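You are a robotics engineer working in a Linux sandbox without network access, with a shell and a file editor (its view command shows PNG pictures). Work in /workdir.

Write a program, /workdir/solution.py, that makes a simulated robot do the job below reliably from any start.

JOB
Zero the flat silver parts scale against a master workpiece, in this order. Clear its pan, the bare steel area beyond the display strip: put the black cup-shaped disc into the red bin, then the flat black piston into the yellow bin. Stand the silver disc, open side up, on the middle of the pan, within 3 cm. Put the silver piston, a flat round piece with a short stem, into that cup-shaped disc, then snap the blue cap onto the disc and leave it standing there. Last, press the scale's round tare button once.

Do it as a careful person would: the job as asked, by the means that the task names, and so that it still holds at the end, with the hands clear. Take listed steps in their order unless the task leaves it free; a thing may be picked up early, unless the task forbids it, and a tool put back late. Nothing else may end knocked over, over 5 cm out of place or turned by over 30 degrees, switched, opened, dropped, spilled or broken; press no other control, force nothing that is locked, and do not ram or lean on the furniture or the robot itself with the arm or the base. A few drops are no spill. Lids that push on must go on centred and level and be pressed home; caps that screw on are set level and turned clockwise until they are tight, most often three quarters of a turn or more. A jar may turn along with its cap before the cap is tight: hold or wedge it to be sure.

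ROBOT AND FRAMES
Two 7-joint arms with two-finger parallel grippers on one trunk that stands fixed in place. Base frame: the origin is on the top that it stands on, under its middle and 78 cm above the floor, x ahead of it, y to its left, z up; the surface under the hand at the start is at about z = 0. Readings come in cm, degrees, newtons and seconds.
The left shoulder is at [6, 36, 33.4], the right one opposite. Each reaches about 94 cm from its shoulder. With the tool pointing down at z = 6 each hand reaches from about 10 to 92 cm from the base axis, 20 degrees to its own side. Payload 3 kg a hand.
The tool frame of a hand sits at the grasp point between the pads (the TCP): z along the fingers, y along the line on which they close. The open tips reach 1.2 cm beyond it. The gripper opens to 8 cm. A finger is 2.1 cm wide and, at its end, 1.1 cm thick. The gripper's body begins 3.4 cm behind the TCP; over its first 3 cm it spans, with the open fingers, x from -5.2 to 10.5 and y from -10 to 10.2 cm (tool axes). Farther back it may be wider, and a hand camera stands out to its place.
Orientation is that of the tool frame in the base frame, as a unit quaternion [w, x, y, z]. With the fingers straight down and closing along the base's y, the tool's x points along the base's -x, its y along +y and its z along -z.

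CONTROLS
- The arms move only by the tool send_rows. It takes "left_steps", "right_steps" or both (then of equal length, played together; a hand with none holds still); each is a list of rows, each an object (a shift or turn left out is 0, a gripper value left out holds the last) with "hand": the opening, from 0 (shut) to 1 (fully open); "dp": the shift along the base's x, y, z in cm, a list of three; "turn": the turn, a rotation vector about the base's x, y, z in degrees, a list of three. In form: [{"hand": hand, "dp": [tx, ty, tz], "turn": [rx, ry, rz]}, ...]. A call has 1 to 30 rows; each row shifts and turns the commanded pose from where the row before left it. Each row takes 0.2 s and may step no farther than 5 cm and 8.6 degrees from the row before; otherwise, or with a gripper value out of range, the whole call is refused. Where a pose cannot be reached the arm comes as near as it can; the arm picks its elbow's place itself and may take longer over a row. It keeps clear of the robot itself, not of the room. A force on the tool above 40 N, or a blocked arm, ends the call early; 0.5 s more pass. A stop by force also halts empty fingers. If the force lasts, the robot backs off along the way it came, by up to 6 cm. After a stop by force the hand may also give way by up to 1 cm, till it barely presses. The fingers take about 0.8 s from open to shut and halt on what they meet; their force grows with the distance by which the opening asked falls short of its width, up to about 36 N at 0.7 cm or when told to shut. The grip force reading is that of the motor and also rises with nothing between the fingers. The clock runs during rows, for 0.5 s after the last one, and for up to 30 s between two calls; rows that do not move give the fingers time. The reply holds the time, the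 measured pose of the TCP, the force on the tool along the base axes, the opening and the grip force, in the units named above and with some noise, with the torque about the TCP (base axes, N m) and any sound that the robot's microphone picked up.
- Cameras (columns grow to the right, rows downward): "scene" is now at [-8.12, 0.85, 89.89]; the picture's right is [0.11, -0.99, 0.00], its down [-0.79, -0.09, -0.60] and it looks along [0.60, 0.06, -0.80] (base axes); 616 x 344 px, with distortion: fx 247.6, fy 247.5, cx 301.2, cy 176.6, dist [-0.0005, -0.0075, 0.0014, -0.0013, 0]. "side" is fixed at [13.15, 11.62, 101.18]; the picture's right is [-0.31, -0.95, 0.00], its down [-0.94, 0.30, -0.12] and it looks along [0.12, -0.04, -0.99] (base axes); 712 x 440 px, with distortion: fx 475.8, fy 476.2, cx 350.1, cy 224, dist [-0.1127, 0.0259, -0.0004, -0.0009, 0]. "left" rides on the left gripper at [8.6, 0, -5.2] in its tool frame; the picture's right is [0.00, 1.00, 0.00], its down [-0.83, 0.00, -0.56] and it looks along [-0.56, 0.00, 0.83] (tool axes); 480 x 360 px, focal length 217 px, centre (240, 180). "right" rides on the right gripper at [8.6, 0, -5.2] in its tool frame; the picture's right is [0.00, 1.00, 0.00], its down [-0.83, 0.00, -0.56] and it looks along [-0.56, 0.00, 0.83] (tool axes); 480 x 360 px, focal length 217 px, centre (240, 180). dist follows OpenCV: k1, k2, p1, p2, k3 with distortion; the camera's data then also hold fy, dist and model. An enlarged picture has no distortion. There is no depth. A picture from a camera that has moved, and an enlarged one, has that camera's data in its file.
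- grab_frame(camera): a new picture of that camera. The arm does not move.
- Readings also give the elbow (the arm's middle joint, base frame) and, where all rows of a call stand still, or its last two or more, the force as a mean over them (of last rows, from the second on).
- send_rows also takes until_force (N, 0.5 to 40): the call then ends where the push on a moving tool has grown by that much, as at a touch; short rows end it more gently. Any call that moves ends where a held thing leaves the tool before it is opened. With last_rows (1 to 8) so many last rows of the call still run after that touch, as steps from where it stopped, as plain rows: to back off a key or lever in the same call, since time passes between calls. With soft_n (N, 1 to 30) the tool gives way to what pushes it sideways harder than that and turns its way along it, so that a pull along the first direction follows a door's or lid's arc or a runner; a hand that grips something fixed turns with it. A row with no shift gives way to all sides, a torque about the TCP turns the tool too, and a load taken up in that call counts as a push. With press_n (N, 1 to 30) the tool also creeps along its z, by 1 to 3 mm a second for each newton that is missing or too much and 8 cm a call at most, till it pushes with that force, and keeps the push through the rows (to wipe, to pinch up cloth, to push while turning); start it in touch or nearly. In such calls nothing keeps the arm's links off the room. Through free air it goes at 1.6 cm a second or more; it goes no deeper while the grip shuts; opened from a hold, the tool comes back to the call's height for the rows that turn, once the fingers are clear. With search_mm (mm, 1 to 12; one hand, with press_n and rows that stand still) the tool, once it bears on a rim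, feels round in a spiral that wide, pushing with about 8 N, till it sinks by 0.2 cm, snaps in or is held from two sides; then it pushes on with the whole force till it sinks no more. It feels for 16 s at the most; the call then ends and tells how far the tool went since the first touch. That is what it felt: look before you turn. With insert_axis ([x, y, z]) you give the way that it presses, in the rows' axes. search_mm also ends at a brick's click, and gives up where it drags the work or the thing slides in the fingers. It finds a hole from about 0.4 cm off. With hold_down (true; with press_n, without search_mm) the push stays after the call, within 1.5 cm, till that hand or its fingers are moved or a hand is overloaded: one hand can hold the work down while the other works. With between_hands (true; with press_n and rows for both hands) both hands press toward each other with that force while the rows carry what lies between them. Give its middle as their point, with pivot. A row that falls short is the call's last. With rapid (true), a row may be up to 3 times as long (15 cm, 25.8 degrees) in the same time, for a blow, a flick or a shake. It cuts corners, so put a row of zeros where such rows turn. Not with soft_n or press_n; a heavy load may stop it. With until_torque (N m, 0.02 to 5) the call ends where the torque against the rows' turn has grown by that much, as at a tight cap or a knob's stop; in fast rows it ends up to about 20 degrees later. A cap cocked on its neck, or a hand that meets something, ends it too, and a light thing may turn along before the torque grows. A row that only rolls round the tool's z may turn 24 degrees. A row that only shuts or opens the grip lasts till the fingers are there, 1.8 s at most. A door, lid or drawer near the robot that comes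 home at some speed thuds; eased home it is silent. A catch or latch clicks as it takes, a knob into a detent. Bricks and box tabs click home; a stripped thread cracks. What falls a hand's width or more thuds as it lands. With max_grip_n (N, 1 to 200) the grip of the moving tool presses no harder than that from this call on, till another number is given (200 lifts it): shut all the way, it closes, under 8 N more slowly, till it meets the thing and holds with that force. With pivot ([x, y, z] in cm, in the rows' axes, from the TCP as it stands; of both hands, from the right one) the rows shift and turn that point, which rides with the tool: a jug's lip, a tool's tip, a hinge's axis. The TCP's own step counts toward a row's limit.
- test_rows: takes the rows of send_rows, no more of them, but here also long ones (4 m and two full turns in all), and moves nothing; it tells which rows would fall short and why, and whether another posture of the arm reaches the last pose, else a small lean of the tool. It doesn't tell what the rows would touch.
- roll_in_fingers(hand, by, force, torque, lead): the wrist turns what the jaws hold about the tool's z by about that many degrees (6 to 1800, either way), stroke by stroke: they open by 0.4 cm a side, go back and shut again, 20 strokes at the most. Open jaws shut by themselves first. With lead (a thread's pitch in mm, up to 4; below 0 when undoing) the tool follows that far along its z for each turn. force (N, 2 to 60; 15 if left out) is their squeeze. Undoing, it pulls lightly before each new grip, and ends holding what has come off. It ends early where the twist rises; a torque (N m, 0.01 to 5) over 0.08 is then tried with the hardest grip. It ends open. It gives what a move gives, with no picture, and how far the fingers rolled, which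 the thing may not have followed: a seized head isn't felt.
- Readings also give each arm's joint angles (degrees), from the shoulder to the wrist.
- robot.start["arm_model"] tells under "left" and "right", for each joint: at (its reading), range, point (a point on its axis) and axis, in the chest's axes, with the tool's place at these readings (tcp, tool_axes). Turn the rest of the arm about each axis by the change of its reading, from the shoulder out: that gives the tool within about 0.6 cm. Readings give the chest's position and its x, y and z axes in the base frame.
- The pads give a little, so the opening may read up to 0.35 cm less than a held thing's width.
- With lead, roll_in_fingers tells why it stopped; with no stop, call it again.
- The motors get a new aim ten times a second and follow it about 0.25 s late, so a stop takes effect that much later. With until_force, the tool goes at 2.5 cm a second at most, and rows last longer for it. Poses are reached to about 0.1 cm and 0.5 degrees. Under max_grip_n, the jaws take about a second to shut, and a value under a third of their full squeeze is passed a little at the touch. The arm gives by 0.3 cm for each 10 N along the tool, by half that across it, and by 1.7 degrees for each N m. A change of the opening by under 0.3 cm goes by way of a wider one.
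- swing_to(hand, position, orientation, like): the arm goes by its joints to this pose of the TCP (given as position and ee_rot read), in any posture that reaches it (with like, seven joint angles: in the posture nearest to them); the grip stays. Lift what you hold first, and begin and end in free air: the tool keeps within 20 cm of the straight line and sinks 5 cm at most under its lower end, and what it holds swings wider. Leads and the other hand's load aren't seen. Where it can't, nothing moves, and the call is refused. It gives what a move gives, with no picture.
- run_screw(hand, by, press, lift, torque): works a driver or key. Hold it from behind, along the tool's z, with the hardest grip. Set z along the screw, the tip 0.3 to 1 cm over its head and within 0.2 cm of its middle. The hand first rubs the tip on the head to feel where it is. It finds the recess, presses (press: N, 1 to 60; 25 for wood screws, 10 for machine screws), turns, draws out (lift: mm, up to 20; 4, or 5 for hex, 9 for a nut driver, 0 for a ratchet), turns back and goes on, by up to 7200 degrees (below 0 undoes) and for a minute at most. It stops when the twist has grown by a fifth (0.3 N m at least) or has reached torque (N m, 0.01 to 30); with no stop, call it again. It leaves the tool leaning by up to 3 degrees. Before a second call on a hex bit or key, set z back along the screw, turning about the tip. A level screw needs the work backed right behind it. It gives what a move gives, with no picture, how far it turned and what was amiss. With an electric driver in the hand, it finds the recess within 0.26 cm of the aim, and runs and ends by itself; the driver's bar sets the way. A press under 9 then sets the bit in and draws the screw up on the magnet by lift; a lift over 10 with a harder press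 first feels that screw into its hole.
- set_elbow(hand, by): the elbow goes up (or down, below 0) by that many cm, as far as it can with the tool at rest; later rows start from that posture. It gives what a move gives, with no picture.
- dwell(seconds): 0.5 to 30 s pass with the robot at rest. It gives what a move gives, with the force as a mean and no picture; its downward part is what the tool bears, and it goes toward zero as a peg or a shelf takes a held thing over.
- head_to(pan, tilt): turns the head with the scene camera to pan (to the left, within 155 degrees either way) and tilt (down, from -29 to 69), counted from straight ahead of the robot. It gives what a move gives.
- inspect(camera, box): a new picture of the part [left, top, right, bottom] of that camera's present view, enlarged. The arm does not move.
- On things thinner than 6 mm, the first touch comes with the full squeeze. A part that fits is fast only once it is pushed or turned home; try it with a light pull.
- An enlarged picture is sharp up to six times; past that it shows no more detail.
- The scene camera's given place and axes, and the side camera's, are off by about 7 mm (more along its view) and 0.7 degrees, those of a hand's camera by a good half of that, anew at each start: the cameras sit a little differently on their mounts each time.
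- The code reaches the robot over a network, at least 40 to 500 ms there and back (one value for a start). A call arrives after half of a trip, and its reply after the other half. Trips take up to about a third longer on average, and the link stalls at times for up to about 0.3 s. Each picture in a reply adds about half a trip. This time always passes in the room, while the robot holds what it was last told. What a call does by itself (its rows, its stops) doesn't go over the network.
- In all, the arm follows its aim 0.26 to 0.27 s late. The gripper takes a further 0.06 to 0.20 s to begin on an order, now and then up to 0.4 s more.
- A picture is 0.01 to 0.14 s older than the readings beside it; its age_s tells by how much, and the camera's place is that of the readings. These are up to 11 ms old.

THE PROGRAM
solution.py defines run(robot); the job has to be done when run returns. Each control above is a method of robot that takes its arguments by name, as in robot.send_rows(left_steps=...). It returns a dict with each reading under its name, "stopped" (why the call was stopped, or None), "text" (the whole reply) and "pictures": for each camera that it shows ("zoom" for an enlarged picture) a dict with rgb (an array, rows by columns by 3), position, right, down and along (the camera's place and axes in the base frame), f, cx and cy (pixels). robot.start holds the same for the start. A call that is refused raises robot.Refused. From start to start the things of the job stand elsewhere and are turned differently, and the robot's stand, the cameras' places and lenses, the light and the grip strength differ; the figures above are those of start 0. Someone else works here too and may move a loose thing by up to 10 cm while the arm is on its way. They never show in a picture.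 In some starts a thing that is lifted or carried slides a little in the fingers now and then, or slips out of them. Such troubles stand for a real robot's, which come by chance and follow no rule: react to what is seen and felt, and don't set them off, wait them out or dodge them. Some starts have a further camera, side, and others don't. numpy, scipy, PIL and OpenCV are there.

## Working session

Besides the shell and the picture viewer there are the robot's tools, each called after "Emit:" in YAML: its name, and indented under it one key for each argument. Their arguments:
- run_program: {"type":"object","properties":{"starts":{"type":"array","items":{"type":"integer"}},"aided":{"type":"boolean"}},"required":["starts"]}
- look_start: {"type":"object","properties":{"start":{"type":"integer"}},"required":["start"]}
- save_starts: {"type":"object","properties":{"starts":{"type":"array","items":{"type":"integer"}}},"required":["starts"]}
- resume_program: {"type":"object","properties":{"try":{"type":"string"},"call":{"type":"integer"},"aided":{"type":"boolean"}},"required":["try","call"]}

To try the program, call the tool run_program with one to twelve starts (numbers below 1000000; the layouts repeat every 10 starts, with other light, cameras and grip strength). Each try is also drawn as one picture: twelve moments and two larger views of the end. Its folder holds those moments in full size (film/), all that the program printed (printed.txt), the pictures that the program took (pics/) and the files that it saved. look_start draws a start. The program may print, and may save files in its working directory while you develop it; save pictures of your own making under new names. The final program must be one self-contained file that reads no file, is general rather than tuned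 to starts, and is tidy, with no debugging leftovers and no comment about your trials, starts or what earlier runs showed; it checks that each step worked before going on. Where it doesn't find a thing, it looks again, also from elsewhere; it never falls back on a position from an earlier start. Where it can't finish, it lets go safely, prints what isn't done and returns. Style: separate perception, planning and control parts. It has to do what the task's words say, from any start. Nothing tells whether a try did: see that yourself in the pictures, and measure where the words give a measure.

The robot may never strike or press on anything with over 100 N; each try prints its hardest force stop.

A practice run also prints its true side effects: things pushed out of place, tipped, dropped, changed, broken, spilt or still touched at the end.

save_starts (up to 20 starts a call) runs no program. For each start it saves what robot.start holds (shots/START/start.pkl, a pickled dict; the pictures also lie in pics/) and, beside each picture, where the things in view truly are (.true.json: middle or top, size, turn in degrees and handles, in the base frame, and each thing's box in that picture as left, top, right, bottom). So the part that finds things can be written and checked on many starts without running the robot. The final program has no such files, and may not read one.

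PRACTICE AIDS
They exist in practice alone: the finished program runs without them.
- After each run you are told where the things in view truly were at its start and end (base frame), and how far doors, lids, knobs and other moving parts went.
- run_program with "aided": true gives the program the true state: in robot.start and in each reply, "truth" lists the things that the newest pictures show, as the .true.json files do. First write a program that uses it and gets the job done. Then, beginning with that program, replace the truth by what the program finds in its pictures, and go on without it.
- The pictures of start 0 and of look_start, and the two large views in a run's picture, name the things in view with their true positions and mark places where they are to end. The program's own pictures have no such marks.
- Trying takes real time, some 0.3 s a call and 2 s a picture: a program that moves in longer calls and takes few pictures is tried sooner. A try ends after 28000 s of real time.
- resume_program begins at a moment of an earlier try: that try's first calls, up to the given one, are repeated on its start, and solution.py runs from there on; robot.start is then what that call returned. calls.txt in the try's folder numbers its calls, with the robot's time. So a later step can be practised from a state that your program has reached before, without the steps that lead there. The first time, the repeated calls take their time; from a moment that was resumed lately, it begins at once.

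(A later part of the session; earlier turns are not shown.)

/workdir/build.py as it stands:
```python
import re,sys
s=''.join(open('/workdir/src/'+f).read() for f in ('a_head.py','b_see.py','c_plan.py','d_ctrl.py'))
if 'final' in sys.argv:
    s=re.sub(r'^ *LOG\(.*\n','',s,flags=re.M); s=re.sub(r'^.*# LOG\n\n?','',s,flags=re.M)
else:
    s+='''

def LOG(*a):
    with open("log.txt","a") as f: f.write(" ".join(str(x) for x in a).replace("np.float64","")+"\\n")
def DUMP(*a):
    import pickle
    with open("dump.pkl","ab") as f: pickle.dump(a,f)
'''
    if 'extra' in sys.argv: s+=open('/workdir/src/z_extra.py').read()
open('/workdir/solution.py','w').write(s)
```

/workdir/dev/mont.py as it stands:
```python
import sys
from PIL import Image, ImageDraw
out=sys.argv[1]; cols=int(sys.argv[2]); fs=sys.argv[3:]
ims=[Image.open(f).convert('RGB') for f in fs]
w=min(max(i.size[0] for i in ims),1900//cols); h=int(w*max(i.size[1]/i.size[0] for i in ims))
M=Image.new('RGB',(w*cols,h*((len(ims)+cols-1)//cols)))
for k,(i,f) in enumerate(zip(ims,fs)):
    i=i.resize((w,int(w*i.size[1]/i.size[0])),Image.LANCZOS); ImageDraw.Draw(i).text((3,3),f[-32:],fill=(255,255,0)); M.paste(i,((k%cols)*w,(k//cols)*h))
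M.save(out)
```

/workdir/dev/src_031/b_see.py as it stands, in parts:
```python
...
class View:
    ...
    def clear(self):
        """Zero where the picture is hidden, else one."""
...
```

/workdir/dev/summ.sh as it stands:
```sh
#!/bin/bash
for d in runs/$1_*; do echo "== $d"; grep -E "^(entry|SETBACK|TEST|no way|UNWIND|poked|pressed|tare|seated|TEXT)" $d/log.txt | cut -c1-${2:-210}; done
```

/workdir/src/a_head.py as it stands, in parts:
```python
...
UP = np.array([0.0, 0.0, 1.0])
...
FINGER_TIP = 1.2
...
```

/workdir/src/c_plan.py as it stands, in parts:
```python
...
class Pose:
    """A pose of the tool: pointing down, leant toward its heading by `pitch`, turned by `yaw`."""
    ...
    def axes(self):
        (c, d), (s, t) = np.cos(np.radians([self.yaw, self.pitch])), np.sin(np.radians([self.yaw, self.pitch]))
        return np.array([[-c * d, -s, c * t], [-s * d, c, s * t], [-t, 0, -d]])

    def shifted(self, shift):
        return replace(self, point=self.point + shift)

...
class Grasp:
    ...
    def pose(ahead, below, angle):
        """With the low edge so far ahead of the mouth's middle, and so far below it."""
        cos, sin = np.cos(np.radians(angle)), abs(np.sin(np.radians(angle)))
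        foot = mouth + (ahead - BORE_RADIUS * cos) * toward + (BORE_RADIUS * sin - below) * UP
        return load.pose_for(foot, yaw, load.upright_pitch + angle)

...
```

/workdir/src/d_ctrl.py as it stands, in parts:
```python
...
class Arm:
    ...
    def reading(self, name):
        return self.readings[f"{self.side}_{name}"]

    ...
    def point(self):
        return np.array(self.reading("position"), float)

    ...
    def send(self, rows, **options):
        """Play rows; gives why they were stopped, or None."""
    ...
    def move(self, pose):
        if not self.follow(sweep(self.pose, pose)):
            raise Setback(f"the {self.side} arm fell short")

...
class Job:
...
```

```bash
cd /workdir; bash dev/summ.sh 032 170 | grep -v "^seated" | cut -c1-200
```

```text
== runs/032_start63
entry silver piston -20 [ 0.45  0.14 -0.63] None
entry blue cap 10 [-0.2  -0.41 -0.33] None
pressed 16 [0.02 0.03 0.  ] [-0.6, 1.2, 1.7] ['heard: snap']
tare None ['heard: click'] [-0.03 -0.09  0.36]
== runs/032_start64
SETBACK the black disc was no longer under the fingers [21.79  0.64 10.75] 130.8
entry silver piston -20 [ 0.51 -0.01 -0.46] None
entry blue cap 10 [-0.46 -0.04 -0.33] stopped in row 21 
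pressed 16 [0.02 0.12 0.  ] [-0.2, 1.1, 2.0] ['heard: snap']
tare None ['heard: click'] [0.14 0.07 0.41]
== runs/032_start65
entry silver piston -20 [ 0.51  0.01 -0.65] None
entry blue cap 10 [-0.03 -0.51 -0.38] None
pressed 16 [0.07 0.07 0.  ] [-0.1, -0.7, 2.9] ['heard: snap']
tare None ['heard: click'] [0.02 0.02 0.38]
== runs/032_start66
SETBACK cannot find the black disc [59.97 -5.95 37.88] 113.7
SETBACK cannot find the black disc [60.06 -6.   37.95] 230.2
SETBACK cannot find the black disc [60.04 -6.   37.97] 346.5
entry silver piston -20 [ 0.55  0.06 -0.21] stopped in row 27 
entry silver piston -20 [ 0.51 -0.11 -0.6 ] None
entry blue cap 10 [-0.24 -0.3  -0.33] stopped in row 22 
pressed 16 [-0.01  0.06 -0.01] [-0.4, 0.7, 2.3] ['heard: snap']
tare None ['heard: click'] [0.01 0.2  0.34]
== runs/032_start67
entry silver piston -20 [ 0.49 -0.09 -0.54] None
entry blue cap -10 [ 0.15  0.51 -0.36] None
pressed 16 [ 0.19 -0.01 -0.01] [0.4, 0.1, 1.8] ['heard: snap']
tare None ['heard: click'] [-0.08 -0.02  0.49]
== runs/032_start68
SETBACK the black piston was no longer under the fingers [23.28 -4.46 10.87] 277.5
TEST left Pose(point=array([ 27.63041968, -35.24620062,   2.29991673]), yaw=(-50.0), pitch=(0.09228133679255708)) left hand would fall short: row 25 (row 25: the arm woul
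TEST left Pose(point=array([ 27.63041968, -35.24620062,   2.29991673]), yaw=(-50.0), pitch=(0.09228133679255708)) left hand would fall short: row 25 (row 25: the arm woul
TEST left Pose(point=array([ 27.63041968, -35.24620062,   2.29991673]), yaw=(-50.0), pitch=(0.09228133679255708)) left hand would fall short: row 25, 26 (row 25: the arm 
TEST left Pose(point=array([ 27.63041968, -35.24620062,   2.29991673]), yaw=(-50.0), pitch=(0.09228133679255708)) left hand would fall short: row 25, 26 (row 25: the arm 
TEST left Pose(point=array([ 27.63041968, -35.24620062,   2.29991673]), yaw=(-50.0), pitch=(0.09228133679255708)) left hand would fall short: row 23, 24 (row 23: the arm 
TEST left Pose(point=array([ 27.63041968, -35.24620062,   2.29991673]), yaw=(-50.0), pitch=(0.09228133679255708)) left hand would fall short: row 23, 24, 25 (row 23: the 
TEST left Pose(point=array([ 27.63041968, -35.24620062,   2.29991673]), yaw=(-50.0), pitch=(0.09228133679255708)) left hand would fall short: row 23, 24 (row 23: the arm 
TEST left Pose(point=array([ 27.63041968, -35.24620062,   2.29991673]), yaw=(-50.0), pitch=(0.09228133679255708)) left hand would fall short: row 23, 24 (row 23: the arm 
TEST left Pose(point=array([ 27.63041968, -35.24620062,   2.29991673]), yaw=(-50.0), pitch=(0.09228133679255708)) left hand would fall short: row 22, 23, 24, 25, 26, 27, 
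TEST left Pose(point=array([ 27.63041968, -35.24620062,   2.29991673]), yaw=(-50.0), pitch=(0.09228133679255708)) left hand would fall short: row 22, 23, 25, 26, 27, 28, 
TEST left Pose(point=array([ 27.63041968, -35.24620062,   2.29991673]), yaw=(-50.0), pitch=(0.09228133679255708)) left hand would fall short: row 23, 24, 25, 26, 27, 28, 
TEST left Pose(point=array([ 27.63041968, -35.24620062,   2.29991673]), yaw=(-50.0), pitch=(0.09228133679255708)) left hand would fall short: row 23, 24, 25, 26, 27, 28, 
TEST left Pose(point=array([ 27.63041968, -35.24620062,   2.29991673]), yaw=(-50.0), pitch=(0.09228133679255708)) left hand would fall short: row 19, 20, 21, 22 (row 19: 
TEST left Pose(point=array([ 27.63041968, -35.24620062,   2.29991673]), yaw=(-50.0), pitch=(0.09228133679255708)) left hand would fall short: row 24, 25, 26, 27, 28, 29, 
no way Pose(point=array([16.97, -8.46,  3.8 ]), yaw=(-80.19304071999487), pitch=(0.09228133679255708)) Pose(point=array([ 27.63041968, -35.24620062,   9.19991673]), yaw=(
entry silver piston -20 [ 0.59  0.08 -0.59] None
entry blue cap 10 [-0.27  0.35 -0.33] None
pressed 16 [-0.04 -0.15  0.  ] [0.7, -1.0, 1.2] ['heard: snap']
tare None ['heard: click'] [0.05 0.02 0.43]
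== runs/032_start69
SETBACK the silver disc was not where it had been seen [29.31  9.64 23.78] 109.6
TEXT stopped in row 9 (right hand): the held thing left the tool; the commanded pose is now the measured one [] [37.56  5.18  6.27] 0.0
SETBACK the silver disc slipped out of the fingers [37.56  5.18  6.27] 336.6
entry silver piston -20 [ 0.38 -0.29 -0.63] None
TEXT stopped in row 22 (right hand): the held thing left the tool; the commanded pose is now the measured one [] [29.04 -8.15  9.31] 0.0
SETBACK the blue cap slipped out of the fingers [29.04 -8.15  9.31] 465.1
entry blue cap -10 [ 0.46  0.37 -0.33] stopped in row 21 
pressed 16 [-0.01  0.02  0.03] [-0.4, 0.3, 1.1] ['heard: snap']
tare None ['heard: click'] [0.05 0.07 0.34]
== runs/032_start70
entry silver piston -20 [ 0.41 -0.12 -0.66] None
entry blue cap -10 [-0.28  0.38 -0.31] None
pressed 16 [ 0.12  0.06 -0.01] [0.2, 0.4, 2.1] ['heard: snap']
tare None ['heard: click'] [-0.05 -0.02  0.39]
== runs/032_start71
SETBACK the silver disc was not where it had been seen [24.78 17.37 23.85] 91.8
SETBACK the silver piston was no longer under the fingers [39.52  3.97  9.02] 390.3
entry silver piston -20 [ 0.4   0.29 -0.62] None
entry blue cap 10 [-0.12 -0.48 -0.24] stopped in row 21 
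pressed 16 [ 0.03  0.03 -0.01] [0.4, 0.0, 1.4] ['heard: snap']
tare None ['heard: click'] [ 0.05 -0.07  0.36]
== runs/032_start72
entry silver piston -20 [0.35 0.38 0.25] stopped in row 19 
entry silver piston -20 [ 0.32  0.33 -0.07] stopped in row 24 
entry silver piston -20 [ 0.31  0.36 -0.6 ] None
entry blue cap 10 [-0.08 -0.38 -0.42] None
pressed 16 [-0.05 -0.16  0.05] [0.1, -0.5, 1.0] ['heard: snap']
TEXT stopped in row 20 (left hand): the force on the tool passed its limit at 40 N (the readings are from after the stop); the commanded pose is now the measured one ['he
tare stopped in row 20 (left hand): the force on the tool passed its limit at 40 N (the readings are from after the stop); the commanded pose is now the measured one ['he
== runs/032_start73
entry silver piston -20 [ 0.48  0.04 -0.58] None
entry blue cap -10 [ 0.22  0.34 -0.31] stopped in row 22 
pressed 16 [ 0.12 -0.02  0.  ] [0.3, -1.0, 2.2] ['heard: snap']
tare None ['heard: click'] [ 0.02 -0.13  0.38]
== runs/032_start74
entry silver piston -20 [ 0.34  0.11 -0.67] None
entry blue cap 10 [-0.22 -0.37 -0.39] stopped in row 23 
pressed 16 [-0.05  0.17  0.  ] [-1.0, 0.2, 1.9] ['heard: snap']
tare None ['heard: click'] [-0.2   0.08  0.32]
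```

```bash
cd /workdir; tail -22 runs/032_start72/log.txt | cut -c1-330; tail -16 runs/032_start72/calls.txt | cut -c1-260; echo; echo ==== 66; grep -vE "^J " runs/032_start66/log.txt | head -40 | cut -c1-260
```

```text
J left [43, -8, 22, 146, 5, 42, -18] [24.3, -4.2, 21.7]
J left [46, 4, 22, 146, -4, 30, -99] [22.8, -6.6, 14.7]
J left [48, 10, 16, 148, -7, 22, -100] [24.2, -4.1, 9.8]
J left [58, 6, 12, 145, -4, 29, -17] [21.6, -7.6, 13.7]
J left [59, 5, 5, 144, 0, 31, 65] [26.2, -6.3, 15.0]
J left [60, 10, 5, 149, -2, 22, 68] [24.2, -4.1, 9.8]
J left [50, 10, 14, 148, -6, 22, -10] [24.4, -4.3, 9.8]
calibrated blue cap left [ 0.41  0.23 -0.18] [ 0.5  -0.01  0.43] [0.19 0.05 0.1  0.21 0.06 0.08 0.06]
J left [59, 13, 18, 144, -10, 25, 6] [15.2, -9.8, 10.1]
sight tare button [15.25 -9.85  1.8 ] -> [15.26 -9.95  1.71] 0.61
J left [59, 13, 18, 144, -10, 25, 6] [15.2, -9.8, 10.1]
J left [63, 22, 13, 142, -17, 17, 10] [15.2, -9.9, 4.5]
J left [63, 24, 12, 141, -17, 17, 11] [15.3, -9.8, 3.8]
J left [64, 25, 11, 141, -18, 16, 12] [15.2, -10.0, 3.1]
TEXT stopped in row 20 (left hand): the force on the tool passed its limit at 40 N (the readings are from after the stop); the commanded pose is now the measured one ['heard: click'] [15.2  -9.95  3.1 ] 0.07
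tare stopped in row 20 (left hand): the force on the tool passed its limit at 40 N (the readings are from after the stop); the commanded pose is now the measured one ['heard: click'] [-0.05 -0.06 -0.15]
J left [61, 20, 15, 142, -15, 19, 10] [15.4, -9.8, 6.1]
J left [61, 20, 15, 142, -15, 19, 10] [15.4, -9.8, 6.0]
J left [57, 0, 20, 153, 0, 27, 6] [15.3, -4.7, 14.0]
scale (21.8,-4.4,0) 0.63 (21.8,-4.4,1) 0.62
J left [18, -30, -12, 151, -7, 59, -2] [43.3, 32.3, 31.5]
J left [-4, -43, -25, 141, -17, 80, 0] [33.9, 56.8, 42.0]
198 452.1 s test_rows
199 455.7 s send_rows
200 455.9 s inspect
201 458.3 s send_rows
202 460.5 s send_rows
203 461.8 s send_rows
204 466.5 s send_rows
205 468.2 s send_rows
206 470.0 s send_rows
207 470.4 s test_rows
208 473.8 s send_rows
209 474.0 s grab_frame
210 474.9 s inspect
211 475.4 s test_rows
212 482.1 s send_rows
213 485.7 s send_rows

==== 66
pallet (28.5,5.2,-12) 0.21
sight blue cap [27.1  1.8  1.8] -> [26.97  1.78  3.2 ] 0.66
sight black disc [19.6 18.4  0. ] -> [19.67 18.21  0.51] 0.6
sight black disc [40.  -5.2  0. ] -> [40.29 -5.22 -0.82] 0.35
sight black piston [35.3  6.5  1.8] -> [35.35  6.59  2.05] 0.69
sight silver disc [19.7 18.2  0. ] -> [19.67 18.23  0.09] 0.66
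sight silver piston [40.5 10.7  0. ] -> [40.73 10.83 -0.45] 0.7
survey (31, 0, 28) (30.0,6.8,1) None {'red': (38.2,30.1,338), 'yellow': (41.9,-17.8,109)} {'blue cap': [27.1, 1.9, 1.8], 'black piston': [35.4, 6.6, 1.8], 'silver disc': [19.7, 18.3, 0.0]}
pallet (49.8,10.2,0) 0.61
sight black disc [40.9 -5.2  0. ] -> [40.69 -5.32 -1.11] 0.35
sight black disc [51.2 13.7  0. ] -> [51.32 15.06 -0.6 ] 0.25
sight black disc [46.7 22.9  0. ] -> [46.55 22.59  1.34] 0.28
sight silver piston [40.6 10.6  0. ] -> [40.45 10.74 -0.75] 0.81
survey (53, 4, 36) (30.0,6.8,1) (49.8,10.2,0) {'red': (38.5,29.4,336), 'yellow': (42.1,-18.4,283)} {'blue cap': [27.1, 1.9, 1.8], 'black piston': [35.4, 6.6, 1.8], 'silver disc': [19.7, 18.3, 0.0], 'silver piston': [40.5, 10.6, 0.0]}
sight black disc [40.2 -4.1  0. ] -> [39.58 -2.1   2.75] 0.39
sight black disc [33.4 48.7  0. ] -> [33.75 52.5  -4.6 ] 0.34
sight black disc [40.6 50.7  0. ] -> [40.96 53.29 -2.67] 0.2
survey (38, 20, 30) (30.2,6.8,1) (49.8,10.2,0) {'red': (38.3,29.8,338), 'yellow': (42.1,-18.4,283)} {'blue cap': [27.1, 1.9, 1.8], 'black piston': [35.4, 6.6, 1.8], 'silver disc': [19.7, 18.3, 0.0], 'silver piston': [40.5, 10.6, 0.0]}
sight black disc [40.1 -6.   0. ] -> [40.5  -5.4  -1.15] 0.36
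survey (38, -18, 30) (29.9,6.8,1) (49.8,10.2,0) {'red': (38.3,29.8,338), 'yellow': (41.9,-18.1,288)} {'blue cap': [27.1, 1.9, 1.8], 'black piston': [35.4, 6.6, 1.8], 'silver disc': [19.7, 18.3, 0.0], 'silver piston': [40.5, 10.6, 0.0]}
sight black disc [39.6 -5.1  0. ] -> [40.53 -5.28 -1.21] 0.35
survey (24, 0, 26) (30.0,6.7,1) (49.8,10.2,0) {'red': (38.3,29.8,338), 'yellow': (41.9,-18.1,288)} {'blue cap': [27.1, 1.9, 1.8], 'black piston': [35.4, 6.6, 1.8], 'silver disc': [19.7, 18.3, 0.0], 'silver piston': [40.5, 10.6, 0.0]}
sight black disc [40.3 -4.9  0. ] -> [40.57 -5.2  -0.93] 0.36
sight black disc [56.9 13.7  0. ] -> [57.7  13.84 -1.68] 0.29
sight black disc [52.8 23.1  0. ] -> [52.   22.14  2.25] 0.27
survey (40, 4, 38) (30.0,6.8,1) (49.8,10.2,0) {'red': (38.2,29.9,337), 'yellow': (41.9,-18.4,287)} {'blue cap': [27.1, 1.9, 1.8], 'black piston': [35.4, 6.6, 1.8], 'silver disc': [19.7, 18.3, 0.0], 'silver piston': [40.5, 10.6, 0.0]}
sight black disc [41.2 -5.3  0. ] -> [40.68 -5.43 -1.06] 0.35
sight black disc [47.9 17.7  0. ] -> [47.77 18.66 -1.54] 0.25
sight black disc [48.  19.8  0. ] -> [47.81 19.67 -1.27] 0.23
survey (60, -6, 38) (30.0,6.8,1) (49.8,10.2,0) {'red': (38.2,29.9,337), 'yellow': (41.5,-18.3,287)} {'blue cap': [27.1, 1.9, 1.8], 'black piston': [35.4, 6.6, 1.8], 'silver disc': [19.7, 18.3, 0.0], 'silver piston': [40.5, 10.6, 0.0]}
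SETBACK cannot find the black disc [59.97 -5.95 37.88] 113.7
sight blue cap [27.1  1.8  1.8] -> [26.97  1.8   3.23] 0.66
sight black disc [19.6 18.4  0. ] -> [19.68 18.25  0.5 ] 0.61
sight black disc [40.  -5.2  0. ] -> [40.29 -5.2  -0.77] 0.35
sight black piston [35.3  6.6  1.8] -> [35.28  6.56  2.27] 0.69
sight silver disc [19.7 18.2  0. ] -> [19.68 18.25  0.11] 0.67
sight silver piston [40.6 10.7  0. ] -> [40.78 10.87 -0.51] 0.7
survey (31, 0, 28) (30.0,6.8,1) (49.8,10.2,0) {'red': (38.2,30.1,338), 'yellow': (41.5,-18.3,287)} {'blue cap': [27.1, 1.9, 1.8], 'black piston': [35.4, 6.7, 1.8], 'silver disc': [19.7, 18.3, 0.0]}
sight black disc [40.9 -4.9  0. ] -> [40.68 -5.34 -1.09] 0.35
sight black disc [51.2 13.6  0. ] -> [51.32 14.98 -0.62] 0.25
```

```bash
cd /workdir; ls runs/032_start72/pics | tail -8; ls runs/032_start72/film; ls runs/032_start66/pics | head -12
cat > src/z_extra.py <<'EOF'

def run(robot):
    job = Job(robot); a = job.arms['left']
    print(a.point, a.pose, a.reading('wrist_force'))
    r = robot.send_rows(left_steps=[{"dp": [0, 0, -0.05]}] * 26 + [{"dp": [0, 0, 0.3]}] * 2, until_force=4.5, last_rows=2)
    print(r['text'])
    robot.grab_frame(camera='left'); robot.grab_frame(camera='scene')
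EOF
python build.py extra; python dev/mont.py /tmp/m.png 3 $(ls runs/032_start72/pics/*.png | tail -3) $(ls runs/032_start66/pics/*zoom*.png | sed -n 5,7p)
```

```text
233_zoom.json
233_zoom.png
236_zoom.json
236_zoom.png
246_left.json
246_left.png
247_zoom.json
247_zoom.png
00_0s.png
01_22s.png
02_58s.png
03_78s.png
04_108s.png
05_134s.png
06_186s.png
07_219s.png
08_277s.png
09_330s.png
10_412s.png
11_486s.png
000_left.json
000_left.png
000_right.json
000_right.png
000_scene.json
000_scene.png
000_side.json
000_side.png
008_right.json
008_right.png
010_zoom.json
010_zoom.png
```

Emit:
resume_program:
  try: "032_start72"
  call: 203

```text
start 72: the program ran to its end; ended at 461 s after 3 calls; force stops 0; side effects: none; picture: runs/033_start72/film.png
truly, at the start (base frame, cm): disc middle [26.4, -9.1, 2.9], turned 82.0 degrees; rejects bin middle [28.5, 18.9, 2.5], turned -75.0 degrees; piston middle [24.3, -2.6, 2.6], turned -93.0 degrees; pistons bin middle [39.5, -29.2, 2.5], turned 172.0 degrees; disc middle [15.5, 9.5, 1.3], turned 166.0 degrees; parts scale pan top [23.3, -4.8, 1.8], turned -90.0 degrees; piston middle [35.5, -1.4, 0.8], turned -10.0 degrees; parts scale tare button middle [15.3, -10.0, 1.9], slid to -0.0 (shut 0.0, open 0.2); disc middle [46.4, 11.1, 16.1], turned 0.0 degrees; pallet plate middle [49.5, 4.8, 13.0], turned 0.0 degrees; emergency stop middle [39.0, 39.9, 8.1], slid to 0.0 (shut 0.0, open 0.8); cap middle [32.0, -16.8, 0.4], turned 0.0 degrees; conveyor stop button middle [33.2, 39.9, 6.0], slid to -0.0 (shut 0.0, open 0.4); conveyor start button middle [33.2, 43.8, 6.0], slid to -0.0 (shut 0.0, open 0.4)
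truly, at the end (base frame, cm): disc middle [28.1, 19.6, 1.4], turned 63.0 degrees; rejects bin middle [28.5, 18.9, 2.5], turned -75.0 degrees; piston middle [39.4, -29.5, 1.1], turned -93.0 degrees; pistons bin middle [39.5, -29.2, 2.5], turned 172.0 degrees; disc middle [23.9, -3.9, 3.1], turned 167.0 degrees; parts scale pan top [23.3, -4.8, 1.8], turned -90.0 degrees; piston middle [23.9, -4.0, 3.1], turned 45.0 degrees; parts scale tare button middle [15.3, -10.0, 1.9], slid to -0.0 (shut 0.0, open 0.2); parts scale middle [21.5, -4.8, 0.9], turned -90.0 degrees; cap middle [23.9, -3.9, 4.3], turned -1.0 degrees; pallet plate middle [49.5, 4.8, 13.0], turned 0.0 degrees; disc middle [46.4, 11.1, 16.1], turned 0.0 degrees
truly, parts that move: parts scale tare button slides from 0 (shut) to 2 (open) mm: -0 at the start, -0 to -0 on the way, -0 at the end; emergency stop slides from 0 (shut) to 8 (open) mm: 0 at the start, 0 to 0 on the way, 0 at the end; conveyor stop button slides from 0 (shut) to 4 (open) mm: -0 at the start, -0 to -0 on the way, -0 at the end; conveyor start button slides from 0 (shut) to 4 (open) mm: -0 at the start, -0 to -0 on the way, -0 at the end; pallet gate slides from 0 (shut) to 24 (open) mm: 0 at the start, 0 to 0 on the way, 0 at the end; destination switch turns from -45 (shut) to 45 (open) degrees: -45 at the start, -45 to -45 on the way, -45 at the end; main switch turns from 0 (shut) to 90 (open) degrees: 90 at the start, 90 to 90 on the way, 90 at the end; belt speed dial turns from -45 (shut) to 45 (open) degrees: 0 at the start, 0 to 0 on the way, 0 at the end
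[15.29 -9.81  3.84] Pose(point=array([15.29, -9.81,  3.84]), yaw=np.float64(-79.78781548280551), pitch=np.float64(-0.04452374714956116)) [0.1, -0.2, 0.1]
clock: 459.7
left_position: [15.3, -9.74, 3.5]
left_ee_rot: [-0.001, 0.642, 0.767, -0.002]
left_wrist_force: [0.5, -0.3, 0.5]
left_moment: [0.01, 0.05, 0.0]
left_grip_width: 0.0
left_grasp_force: 18.5
left_joint angles: [63.5, 24.0, 11.9, 141.4, -17.3, 15.8, 11.2]
left_elbow: [13.72, 17.12, 58.81]
right_position: [33.29, -57.63, 42.05]
right_ee_rot: [-0.051, 0.173, 0.983, 0.01]
right_wrist_force: [0.0, -0.4, -0.5]
right_moment: [0.02, 0.04, -0.01]
right_grip_width: 5.01
right_grasp_force: 0.0
right_joint angles: [-32.6, -34.6, -3.8, 137.5, -3.7, 82.9, -15.0]
right_elbow: [-3.79, -30.28, 64.09]
left joints allow a turn about the tool's z of: [250.0, -40.0]
a touch in row 20; it went on from row 27
chest position: [0.01, 0.02, 33.41]
chest axes: [[1.0, 0.0, 0.0], [0.0, 1.0, 0.0], [0.0, 0.0, 1.0]]
head pan, tilt: [-17.3, 57.9]
heard: click
```

View /tmp/m.png

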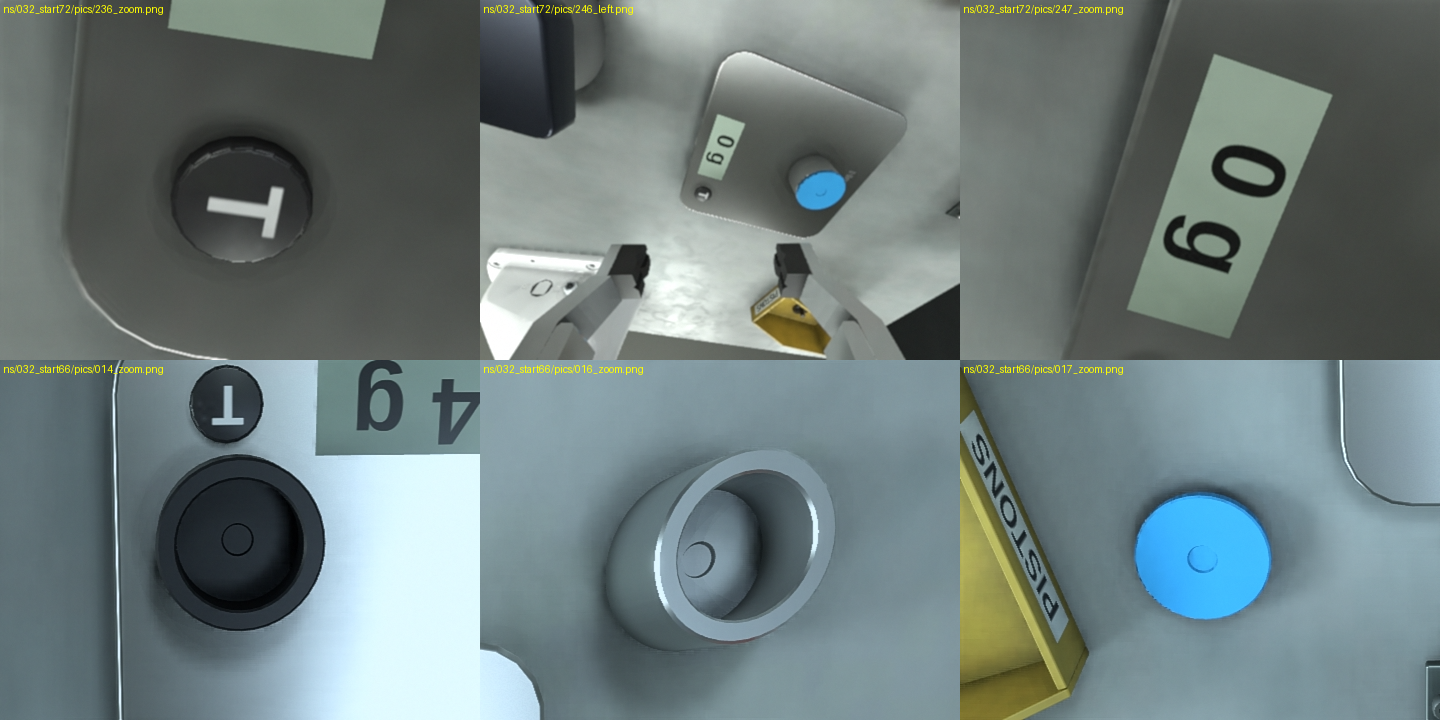

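```bash
cd /workdir; cat > src/z_extra.py <<'EOF'

def run(robot):
    job = Job(robot); a = job.arms['left']; p0=a.pose
    prof=[]
    a.move(p0.shifted(-0.45*UP))
    for k in range(22):
        a.sounds.clear(); a.send([{"dp":[0,0,-0.025]},{},{},{}])
        f=a.reading('wrist_force'); prof.append(f"{a.point[2]:.2f}:{f[2]:.1f}{'C' if a.sounds else ''}")
        if f[2]>9: break
    print(' '.join(prof))
    a.move(p0)
    rng=np.random.default_rng(1)
    for force,step in ((4.5,0.05),(3.0,0.05),(2.0,0.05)):
        out=[]
        for k in range(50):
            a.move(p0.shifted([*rng.uniform(-.15,.15,2),0.3])); a.move(a.pose.shifted((p0.point[2]-a.point[2])*UP))
            a.sounds.clear()
            s=a.send([{"dp": [0, 0, -step]}] * 26 + [{"dp": [0, 0, 0.3]}] * 2, until_force=force, last_rows=2)
            t=[l for l in a.readings['text'].splitlines() if 'a touch' in l]
            out.append(('!!' if s else t[0].split()[4].strip(';') if t else '-')+'c'*len(a.sounds))
        print(force,step,' '.join(out))
EOF
python build.py extra
```

```text
(no output)
```

Emit:
resume_program:
  try: "032_start72"
  call: 203

```text
start 72: the program crashed; ended at 599 s after 63 calls; force stops 0; side effects: scale tare is still touched; picture: runs/034_start72/film.png
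truly, at the start (base frame, cm): disc middle [26.4, -9.1, 2.9], turned 82.0 degrees; rejects bin middle [28.5, 18.9, 2.5], turned -75.0 degrees; piston middle [24.3, -2.6, 2.6], turned -93.0 degrees; pistons bin middle [39.5, -29.2, 2.5], turned 172.0 degrees; disc middle [15.5, 9.5, 1.3], turned 166.0 degrees; parts scale pan top [23.3, -4.8, 1.8], turned -90.0 degrees; piston middle [35.5, -1.4, 0.8], turned -10.0 degrees; parts scale tare button middle [15.3, -10.0, 1.9], slid to -0.0 (shut 0.0, open 0.2); disc middle [46.4, 11.1, 16.1], turned 0.0 degrees; pallet plate middle [49.5, 4.8, 13.0], turned 0.0 degrees; emergency stop middle [39.0, 39.9, 8.1], slid to 0.0 (shut 0.0, open 0.8); cap middle [32.0, -16.8, 0.4], turned 0.0 degrees; conveyor stop button middle [33.2, 39.9, 6.0], slid to -0.0 (shut 0.0, open 0.4); conveyor start button middle [33.2, 43.8, 6.0], slid to -0.0 (shut 0.0, open 0.4)
truly, at the end (base frame, cm): disc middle [28.1, 19.6, 1.4], turned 63.0 degrees; rejects bin middle [28.5, 18.9, 2.5], turned -75.0 degrees; piston middle [39.4, -29.5, 1.1], turned -93.0 degrees; pistons bin middle [39.5, -29.2, 2.5], turned 172.0 degrees; disc middle [23.9, -3.9, 3.1], turned 167.0 degrees; parts scale pan top [23.3, -4.8, 1.8], turned -90.0 degrees; parts scale tare button middle [15.3, -10.0, 1.8], slid to 0.1 (shut 0.0, open 0.2); parts scale middle [21.5, -4.8, 0.9], turned -90.0 degrees; cap middle [23.9, -3.9, 4.3], turned -1.0 degrees; pallet plate middle [49.5, 4.8, 13.0], turned 0.0 degrees; disc middle [46.4, 11.1, 16.1], turned 0.0 degrees
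truly, parts that move: parts scale tare button slides from 0 (shut) to 2 (open) mm: -0 at the start, -0 to 2 on the way, 1 at the end; emergency stop slides from 0 (shut) to 8 (open) mm: 0 at the start, 0 to 0 on the way, 0 at the end; conveyor stop button slides from 0 (shut) to 4 (open) mm: -0 at the start, -0 to -0 on the way, -0 at the end; conveyor start button slides from 0 (shut) to 4 (open) mm: -0 at the start, -0 to -0 on the way, -0 at the end
3.37:-0.8 3.35:-0.9 3.29:-1.5 3.36:-0.4 3.36:0.6 3.35:-0.3 3.35:-0.6 3.25:0.0 3.25:1.2 3.25:-0.3 3.25:-0.1 3.20:1.0 3.20:1.5 3.20:1.2 3.14:1.2C 3.14:1.9 3.18:2.2 3.16:2.1 3.11:1.8 3.08:1.6 3.05:2.6 3.05:2.7
Traceback (most recent call last):
  File "solution.py", line 1048, in call
    reply = control(**arguments)
Refused: the controller broke the call off; the robot may have moved

The above exception was the direct cause of the following exception:

Traceback (most recent call last):
  File "solution.py", line 1713, in run
    s=a.send([{"dp": [0, 0, -step]}] * 26 + [{"dp": [0, 0, 0.3]}] * 2, until_force=force, last_rows=2)
  File "solution.py", line 1059, in send
    reply = self.call(self.robot.send_rows, **{f"{self.side}_steps": rows[first:first + 30]}, **options)
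  File "solution.py", line 1050, in call
    raise Setback(f"a move was refused ({refusal})") from refusal
<run_path>.Setback: a move was refused (the controller broke the call off; the robot may have moved)
```

```bash
cd /workdir; cat > src/z_extra.py <<'EOF'

def run(robot):
    job = Job(robot); a = job.arms['left']; p0=a.pose
    rng=np.random.default_rng(1)
    for force,step,pitch,n in ((2.0,0.05,0,30),(2.5,0.04,0,30),(4.5,0.05,6,30),(4.5,0.05,0,30)):
        out=[]
        top=np.array([15.3,-10.0,2.05]); tip=(0.9*np.clip(pitch/10,-1,1),0,FINGER_TIP)
        p=Pose(top-Pose(top,-80,pitch).axes@tip,-80,pitch)
        for k in range(n):
            try:
                q=p.shifted([*rng.uniform(-.15,.15,2),0.6])
                a.move(q.shifted(0.5*UP)); a.move(q)
                a.sounds.clear()
                s=a.send([{"dp": [0, 0, -step]}] * 26 + [{"dp": [0, 0, 0.3]}] * 2, until_force=force, last_rows=2)
                t=[l for l in a.readings['text'].splitlines() if 'a touch' in l]
                out.append(('!!' if s else t[0].split()[4].strip(';') if t else '-')+'c'*len(a.sounds))
            except Setback as e:
                out.append('EXC')
                try: a.send([{"dp":[0,0,0.5]},{},{}])
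                except Setback: break
        print(force,step,pitch,' '.join(out),flush=True)
EOF
python build.py extra
```

```text
(no output)
```

Emit:
resume_program:
  try: "032_start72"
  call: 203

```text
start 72: the simulator could not run this start; take another
```

```bash
cd /workdir; ls runs | tail -3; ls runs/035* 2>/dev/null; cat runs/035*/printed.txt 2>/dev/null | head; tail -3 runs/035*/calls.txt 2>/dev/null; tail -5 runs/034_start72/log.txt; wc -l runs/035*/log.txt; for s in 63 64 65 67 70 73 74; do echo $s $(grep -n "" runs/032_start$s/calls.txt | tail -1); done
```

```text
033_start72
034_start72
035_start72
log.txt
printed.txt
solution.py
2.0 0.05 0 19c 16c 18c 18c 16c 21c 19c 17c 17c 20c 18c 18c EXC 18c 17c 17c 19c 17c 16c 15c 20c 16c 21c 16c 19c EXC 18c 18c 20c 18c
J left [62, 23, 13, 142, -18, 17, 12] [15.4, -9.6, 4.2]
J left [63, 24, 13, 141, -18, 17, 12] [15.3, -9.7, 3.8]
J left [63, 24, 12, 141, -18, 16, 12] [15.2, -9.7, 3.7]
J left [62, 23, 13, 142, -18, 17, 11] [15.5, -9.8, 4.2]
J left [62, 23, 13, 142, -18, 17, 12] [15.5, -9.7, 4.0]
155 runs/035_start72/log.txt
63 198:198 407.9 s send_rows
64 195:195 496.1 s send_rows
65 207:207 477.2 s send_rows
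67 174:174 383.9 s send_rows
70 174:174 414.6 s send_rows
73 173:173 398.6 s send_rows
74 173:173 396.7 s send_rows
```

```bash
cd /workdir; sed -i 's/for force,step,pitch,n in .*:$/for force,step,pitch,n in ((2.5,0.05,8,40),(2.5,0.05,-8,40),(2.5,0.05,4,30)):/' src/z_extra.py; python build.py extra; grep -n "for force,step" solution.py
```

```text
1700:    for force,step,pitch,n in ((2.5,0.05,8,40),(2.5,0.05,-8,40),(2.5,0.05,4,30)):
```

Emit:
resume_program:
  try: "032_start72"
  call: 203

```text
start 72: the simulator could not run this start; take another
```

```bash
cd /workdir; ls runs | tail -2; cat runs/036*/printed.txt | head; wc -l runs/036*/log.txt; tail -3 runs/036*/log.txt; grep -v "^J" runs/036*/log.txt | cut -c1-250 | head
```

```text
035_start72
036_start72
2.5 0.05 8 18c 16c 19c 20c 18c 23c 18c 16c 18c 18c 20c 19c EXC 18c 17c 18c 19c 18c 18c 16c 23c 17c 21c 16c 21c EXC 19c 19c 20c 20c 18c 20c 19c 18c 19c 17c 18c 17c EXC 20c
155 runs/036_start72/log.txt
J left [59, 25, 17, 137, -17, 28, 10] [15.2, -9.6, 3.7]
J left [58, 24, 18, 137, -16, 28, 10] [15.2, -9.5, 4.4]
J left [58, 24, 18, 137, -16, 28, 10] [15.4, -9.4, 4.1]
```

```bash
cd /workdir; for s in 64 68 71 69; do echo "== $s"; grep -vE "^(J |TEST|follow|scale|pallet)" runs/032_start$s/log.txt | grep -B4 -A4 -E "SETBACK.*(no longer|not where)" | cut -c1-215; done
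```

```text
== 64
plan black disc Grasp(side='right', pose=Pose(point=array([22.2750289 ,  0.50346929,  3.7       ]), yaw=(70.0), pitch=(0.0)), opening=5.8, margin=0.5)
calibrated blue cap right [ 0.03 -0.34 -0.24] [ 0.06 -0.05  0.25] [0.02 0.22 0.09 0.14 0.11 0.1  0.06]
sight black disc [22.28  0.5   1.8 ] -> [21.86  0.62  1.79] 0.67
sight black disc [21.86  0.61  1.8 ] -> [22.01  0.12  1.55] 0.01
SETBACK the black disc was no longer under the fingers [21.79  0.64 10.75] 130.8
plan black disc Grasp(side='right', pose=Pose(point=array([21.85670079,  0.60912637,  3.7       ]), yaw=(70.0), pitch=(0.0)), opening=5.8, margin=0.5)
sight black disc [21.86  0.61  1.8 ] -> [21.54  0.97  1.57] 0.03
sight black disc [25.61  4.21  1.8 ] -> [25.68  4.21  1.82] 0.73
survey ((21.856700789855505), (0.6091263710154098), 24) (21.5,5.6,0) (50.0,4.8,0) {'red': (32.3,23.1,196), 'yellow': (38.9,-29.0,337)} {'blue cap': [32.5, -6.5, 0.0], 'black piston': [18.5, 7.2, 1.8], 'silver disc':
== 68
plan black piston Grasp(side='left', pose=Pose(point=array([23.71407252, -4.02319974,  3.77      ]), yaw=(-70.0), pitch=(0.0)), opening=2.6, margin=0.5)
calibrated blue cap left [ 0.11  0.06 -0.51] [ 0.27 -0.35  0.12] [0.09 0.08 0.09 0.07 0.06 0.14 0.09]
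sight black piston [23.71 -4.02  1.8 ] -> [23.4  -4.39  1.74] 0.59
sight black piston [23.39 -4.35  1.8 ] -> [23.73 -4.1   2.59] 0.05
SETBACK the black piston was no longer under the fingers [23.28 -4.46 10.87] 277.5
plan black piston Grasp(side='left', pose=Pose(point=array([23.39244661, -4.35401172,  3.77      ]), yaw=(-70.0), pitch=(0.0)), opening=2.6, margin=0.5)
sight black piston [23.39 -4.35  1.8 ] -> [22.59 -4.47  1.55] 0.01
sight black piston [16.89 -8.35  1.8 ] -> [16.82 -8.29  2.39] 0.52
survey ((23.39244661375986), (-4.354011715386814), 24) (21.5,-7.8,0) (49.8,5.2,0) {'red': (23.8,18.7,203), 'yellow': (27.6,-35.2,219)} {'blue cap': [32.2, -19.5, 0.0], 'silver disc': [15.5, 6.6, 0.0], 'silver piston
== 71
survey (53, 4, 36) (26.6,0.2,0) (54.8,10.5,0) {'red': (30.5,31.7,12), 'yellow': (36.2,-23.6,-3)} {'blue cap': [37.5, -12.0, 0.0], 'black disc': [26.3, -5.7, 1.8], 'black piston': [31.2, 5.1, 1.8], 'silver disc': [24
plan black disc Grasp(side='right', pose=Pose(point=array([26.32742211, -5.71033199,  3.78694717]), yaw=(60.0), pitch=(-5.0)), opening=5.8, margin=0.5)
sight silver disc [24.94 17.19  0.  ] -> [24.83 17.17  0.26] 0.79
survey ((24.73915646518083), (17.38702170744659), 24) (26.6,0.2,0) (54.8,10.5,0) {'red': (30.5,31.7,12), 'yellow': (36.2,-23.6,-3)} {'blue cap': [37.5, -12.0, 0.0], 'black disc': [26.3, -5.7, 1.8], 'black piston': [
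SETBACK the silver disc was not where it had been seen [24.78 17.37 23.85] 91.8
plan black disc Grasp(side='right', pose=Pose(point=array([26.32742211, -5.71033199,  3.78694717]), yaw=(60.0), pitch=(-5.0)), opening=5.8, margin=0.5)
calibrated silver disc right [-0.74 -0.35  0.3 ] [-0.11 -0.    0.09] [0.07 0.06 0.14 0.02 0.07 0.09 0.27]
sight black disc [26.33 -5.71  1.8 ] -> [26.06 -6.37  1.83] 0.75
sight black disc [26.07 -6.36  1.8 ] -> [26.07 -6.34  1.84] 0.71
--
sight silver disc [28.28 -0.59  1.8 ] -> [28.26 -0.6   1.82] 0.74
plan silver piston Grasp(side='right', pose=Pose(point=array([39.85218605,  4.86361744,  1.97      ]), yaw=(20.0), pitch=(0.0)), opening=2.6, margin=0.5)
sight silver piston [39.85  4.86  0.  ] -> [3.946e+01 4.030e+00 3.000e-02] 0.59
sight silver piston [39.47  4.03  0.  ] -> [39.77  4.41  0.11] 0.02
SETBACK the silver piston was no longer under the fingers [39.52  3.97  9.02] 390.3
plan silver piston Grasp(side='right', pose=Pose(point=array([39.47389729,  4.0325792 ,  1.97      ]), yaw=(30.0), pitch=(0.0)), opening=2.6, margin=0.5)
sight silver piston [39.47  4.03  0.  ] -> [39.61  4.59 -0.44] 0.01
sight silver piston [41.47 -2.77  0.  ] -> [ 4.15e+01 -2.73e+00  1.00e-02] 0.65
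survey ((39.47389728576709), (4.032579201209872), 24) (26.5,-0.5,0) (54.8,10.5,0) {'red': (30.4,30.6,11), 'yellow': (35.9,-24.1,355)} {'blue cap': [37.5, -12.0, 0.0], 'black disc': [30.5, 30.7, 0.3], 'black piston':
== 69
survey (53, 4, 36) (26.8,-7.8,0) (54.8,0.0,0) {'red': (32.5,22.8,99), 'yellow': (38.0,-38.4,180)} {'blue cap': [37.3, -19.5, 0.0], 'black disc': [30.9, -10.3, 1.8], 'black piston': [29.9, -2.8, 1.8], 'silver disc': 
plan black disc Grasp(side='right', pose=Pose(point=array([ 30.94922825, -10.28950654,   3.78694717]), yaw=(50.0), pitch=(-5.0)), opening=5.8, margin=0.5)
sight silver disc [38.63  8.51  0.  ] -> [38.99  8.56 -0.55] 0.64
survey ((29.33499927814405), (9.614817770359236), 24) (26.8,-7.3,1) (54.8,0.0,0) {'red': (32.6,23.1,102), 'yellow': (38.0,-38.4,180)} {'blue cap': [37.3, -19.5, 0.0], 'black disc': [30.9, -10.3, 1.8], 'black piston'
SETBACK the silver disc was not where it had been seen [29.31  9.64 23.78] 109.6
plan black disc Grasp(side='right', pose=Pose(point=array([ 30.94922825, -10.28950654,   3.78694717]), yaw=(50.0), pitch=(-5.0)), opening=5.8, margin=0.5)
calibrated silver disc right [-0.13  0.11 -0.65] [ 0.13 -0.    0.28] [0.09 0.06 0.18 0.27 0.19 0.06 0.17]
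sight black disc [ 30.95 -10.29   1.8 ] -> [ 30.79 -10.61   1.82] 0.73
sight black disc [ 30.8 -10.6   1.8] -> [ 30.82 -10.56   1.81] 0.66
```

```bash
cd /workdir; grep -nE "^(J |sight|plan|survey|SETBACK)" runs/032_start71/log.txt | sed -n 12,26p | cut -c1-150; ls runs/032_start71/pics | grep png | sed -n 20,34p | tr '\n' ' '; sed -n 22,40p runs/032_start71/calls.txt | tr '\n' ';'
```

```text
14:survey (53, 4, 36) (26.6,0.2,0) (54.8,10.5,0) {'red': (30.5,31.7,12), 'yellow': (36.2,-23.6,-3)} {'blue cap': [37.5, -12.0, 0.0], 'black disc': [26
15:plan black disc Grasp(side='right', pose=Pose(point=array([26.32742211, -5.71033199,  3.78694717]), yaw=(60.0), pitch=(-5.0)), opening=5.8, margin=
16:J right [25, 19, 15, 88, 5, 86, 39] [52.8, 3.9, 36.1]
17:J right [39, 16, 33, 123, -12, 44, -11] [24.8, 17.5, 19.4]
18:J right [54, 26, 16, 118, -11, 38, 67] [26.5, 19.6, 12.5]
19:J right [55, 28, 15, 123, -13, 30, 70] [24.7, 17.4, 7.5]
20:J right [39, 32, 30, 114, -24, 40, -5] [27.8, 20.5, 11.5]
21:J right [27, 33, 46, 119, -35, 43, -74] [23.0, 19.5, 12.5]
22:J right [36, 20, 37, 112, -10, 62, 20] [24.2, 18.2, 22.6]
23:J right [36, 14, 32, 116, 8, 57, 64] [24.8, 17.4, 23.8]
24:sight silver disc [24.94 17.19  0.  ] -> [24.83 17.17  0.26] 0.79
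25:survey ((24.73915646518083), (17.38702170744659), 24) (26.6,0.2,0) (54.8,10.5,0) {'red': (30.5,31.7,12), 'yellow': (36.2,-23.6,-3)} {'blue cap': [3
26:SETBACK the silver disc was not where it had been seen [24.78 17.37 23.85] 91.8
27:plan black disc Grasp(side='right', pose=Pose(point=array([26.32742211, -5.71033199,  3.78694717]), yaw=(60.0), pitch=(-5.0)), opening=5.8, margin=
28:J right [36, 14, 32, 116, 8, 57, 64] [24.8, 17.4, 23.8]
046_zoom.png 051_right.png 052_zoom.png 053_zoom.png 054_zoom.png 055_zoom.png 056_zoom.png 063_zoom.png 067_zoom.png 070_zoom.png 074_zoom.png 077_zoom.png 081_zoom.png 085_zoom.png 090_right.png 22 54.9 s send_rows;23 55.0 s inspect;24 56.4 s test_rows;25 61.4 s send_rows;26 61.5 s inspect;27 63.3 s test_rows;28 65.9 s send_rows;29 66.0 s inspect;30 67.9 s test_rows;31 73.0 s send_rows;32 73.0 s inspect;33 74.6 s test_rows;34 79.5 s send_rows;35 79.6 s inspect;36 81.5 s test_rows;37 88.2 s send_rows;38 91.8 s send_rows;39 91.8 s grab_frame;40 92.0 s inspect;
```

```bash
cd /workdir; P=runs/032_start71/pics; python dev/mont.py /tmp/m.png 3 $(ls $P/0[2-4]*zoom.png | tail -5) $P/077_zoom.png
```

```text
(no output)
```

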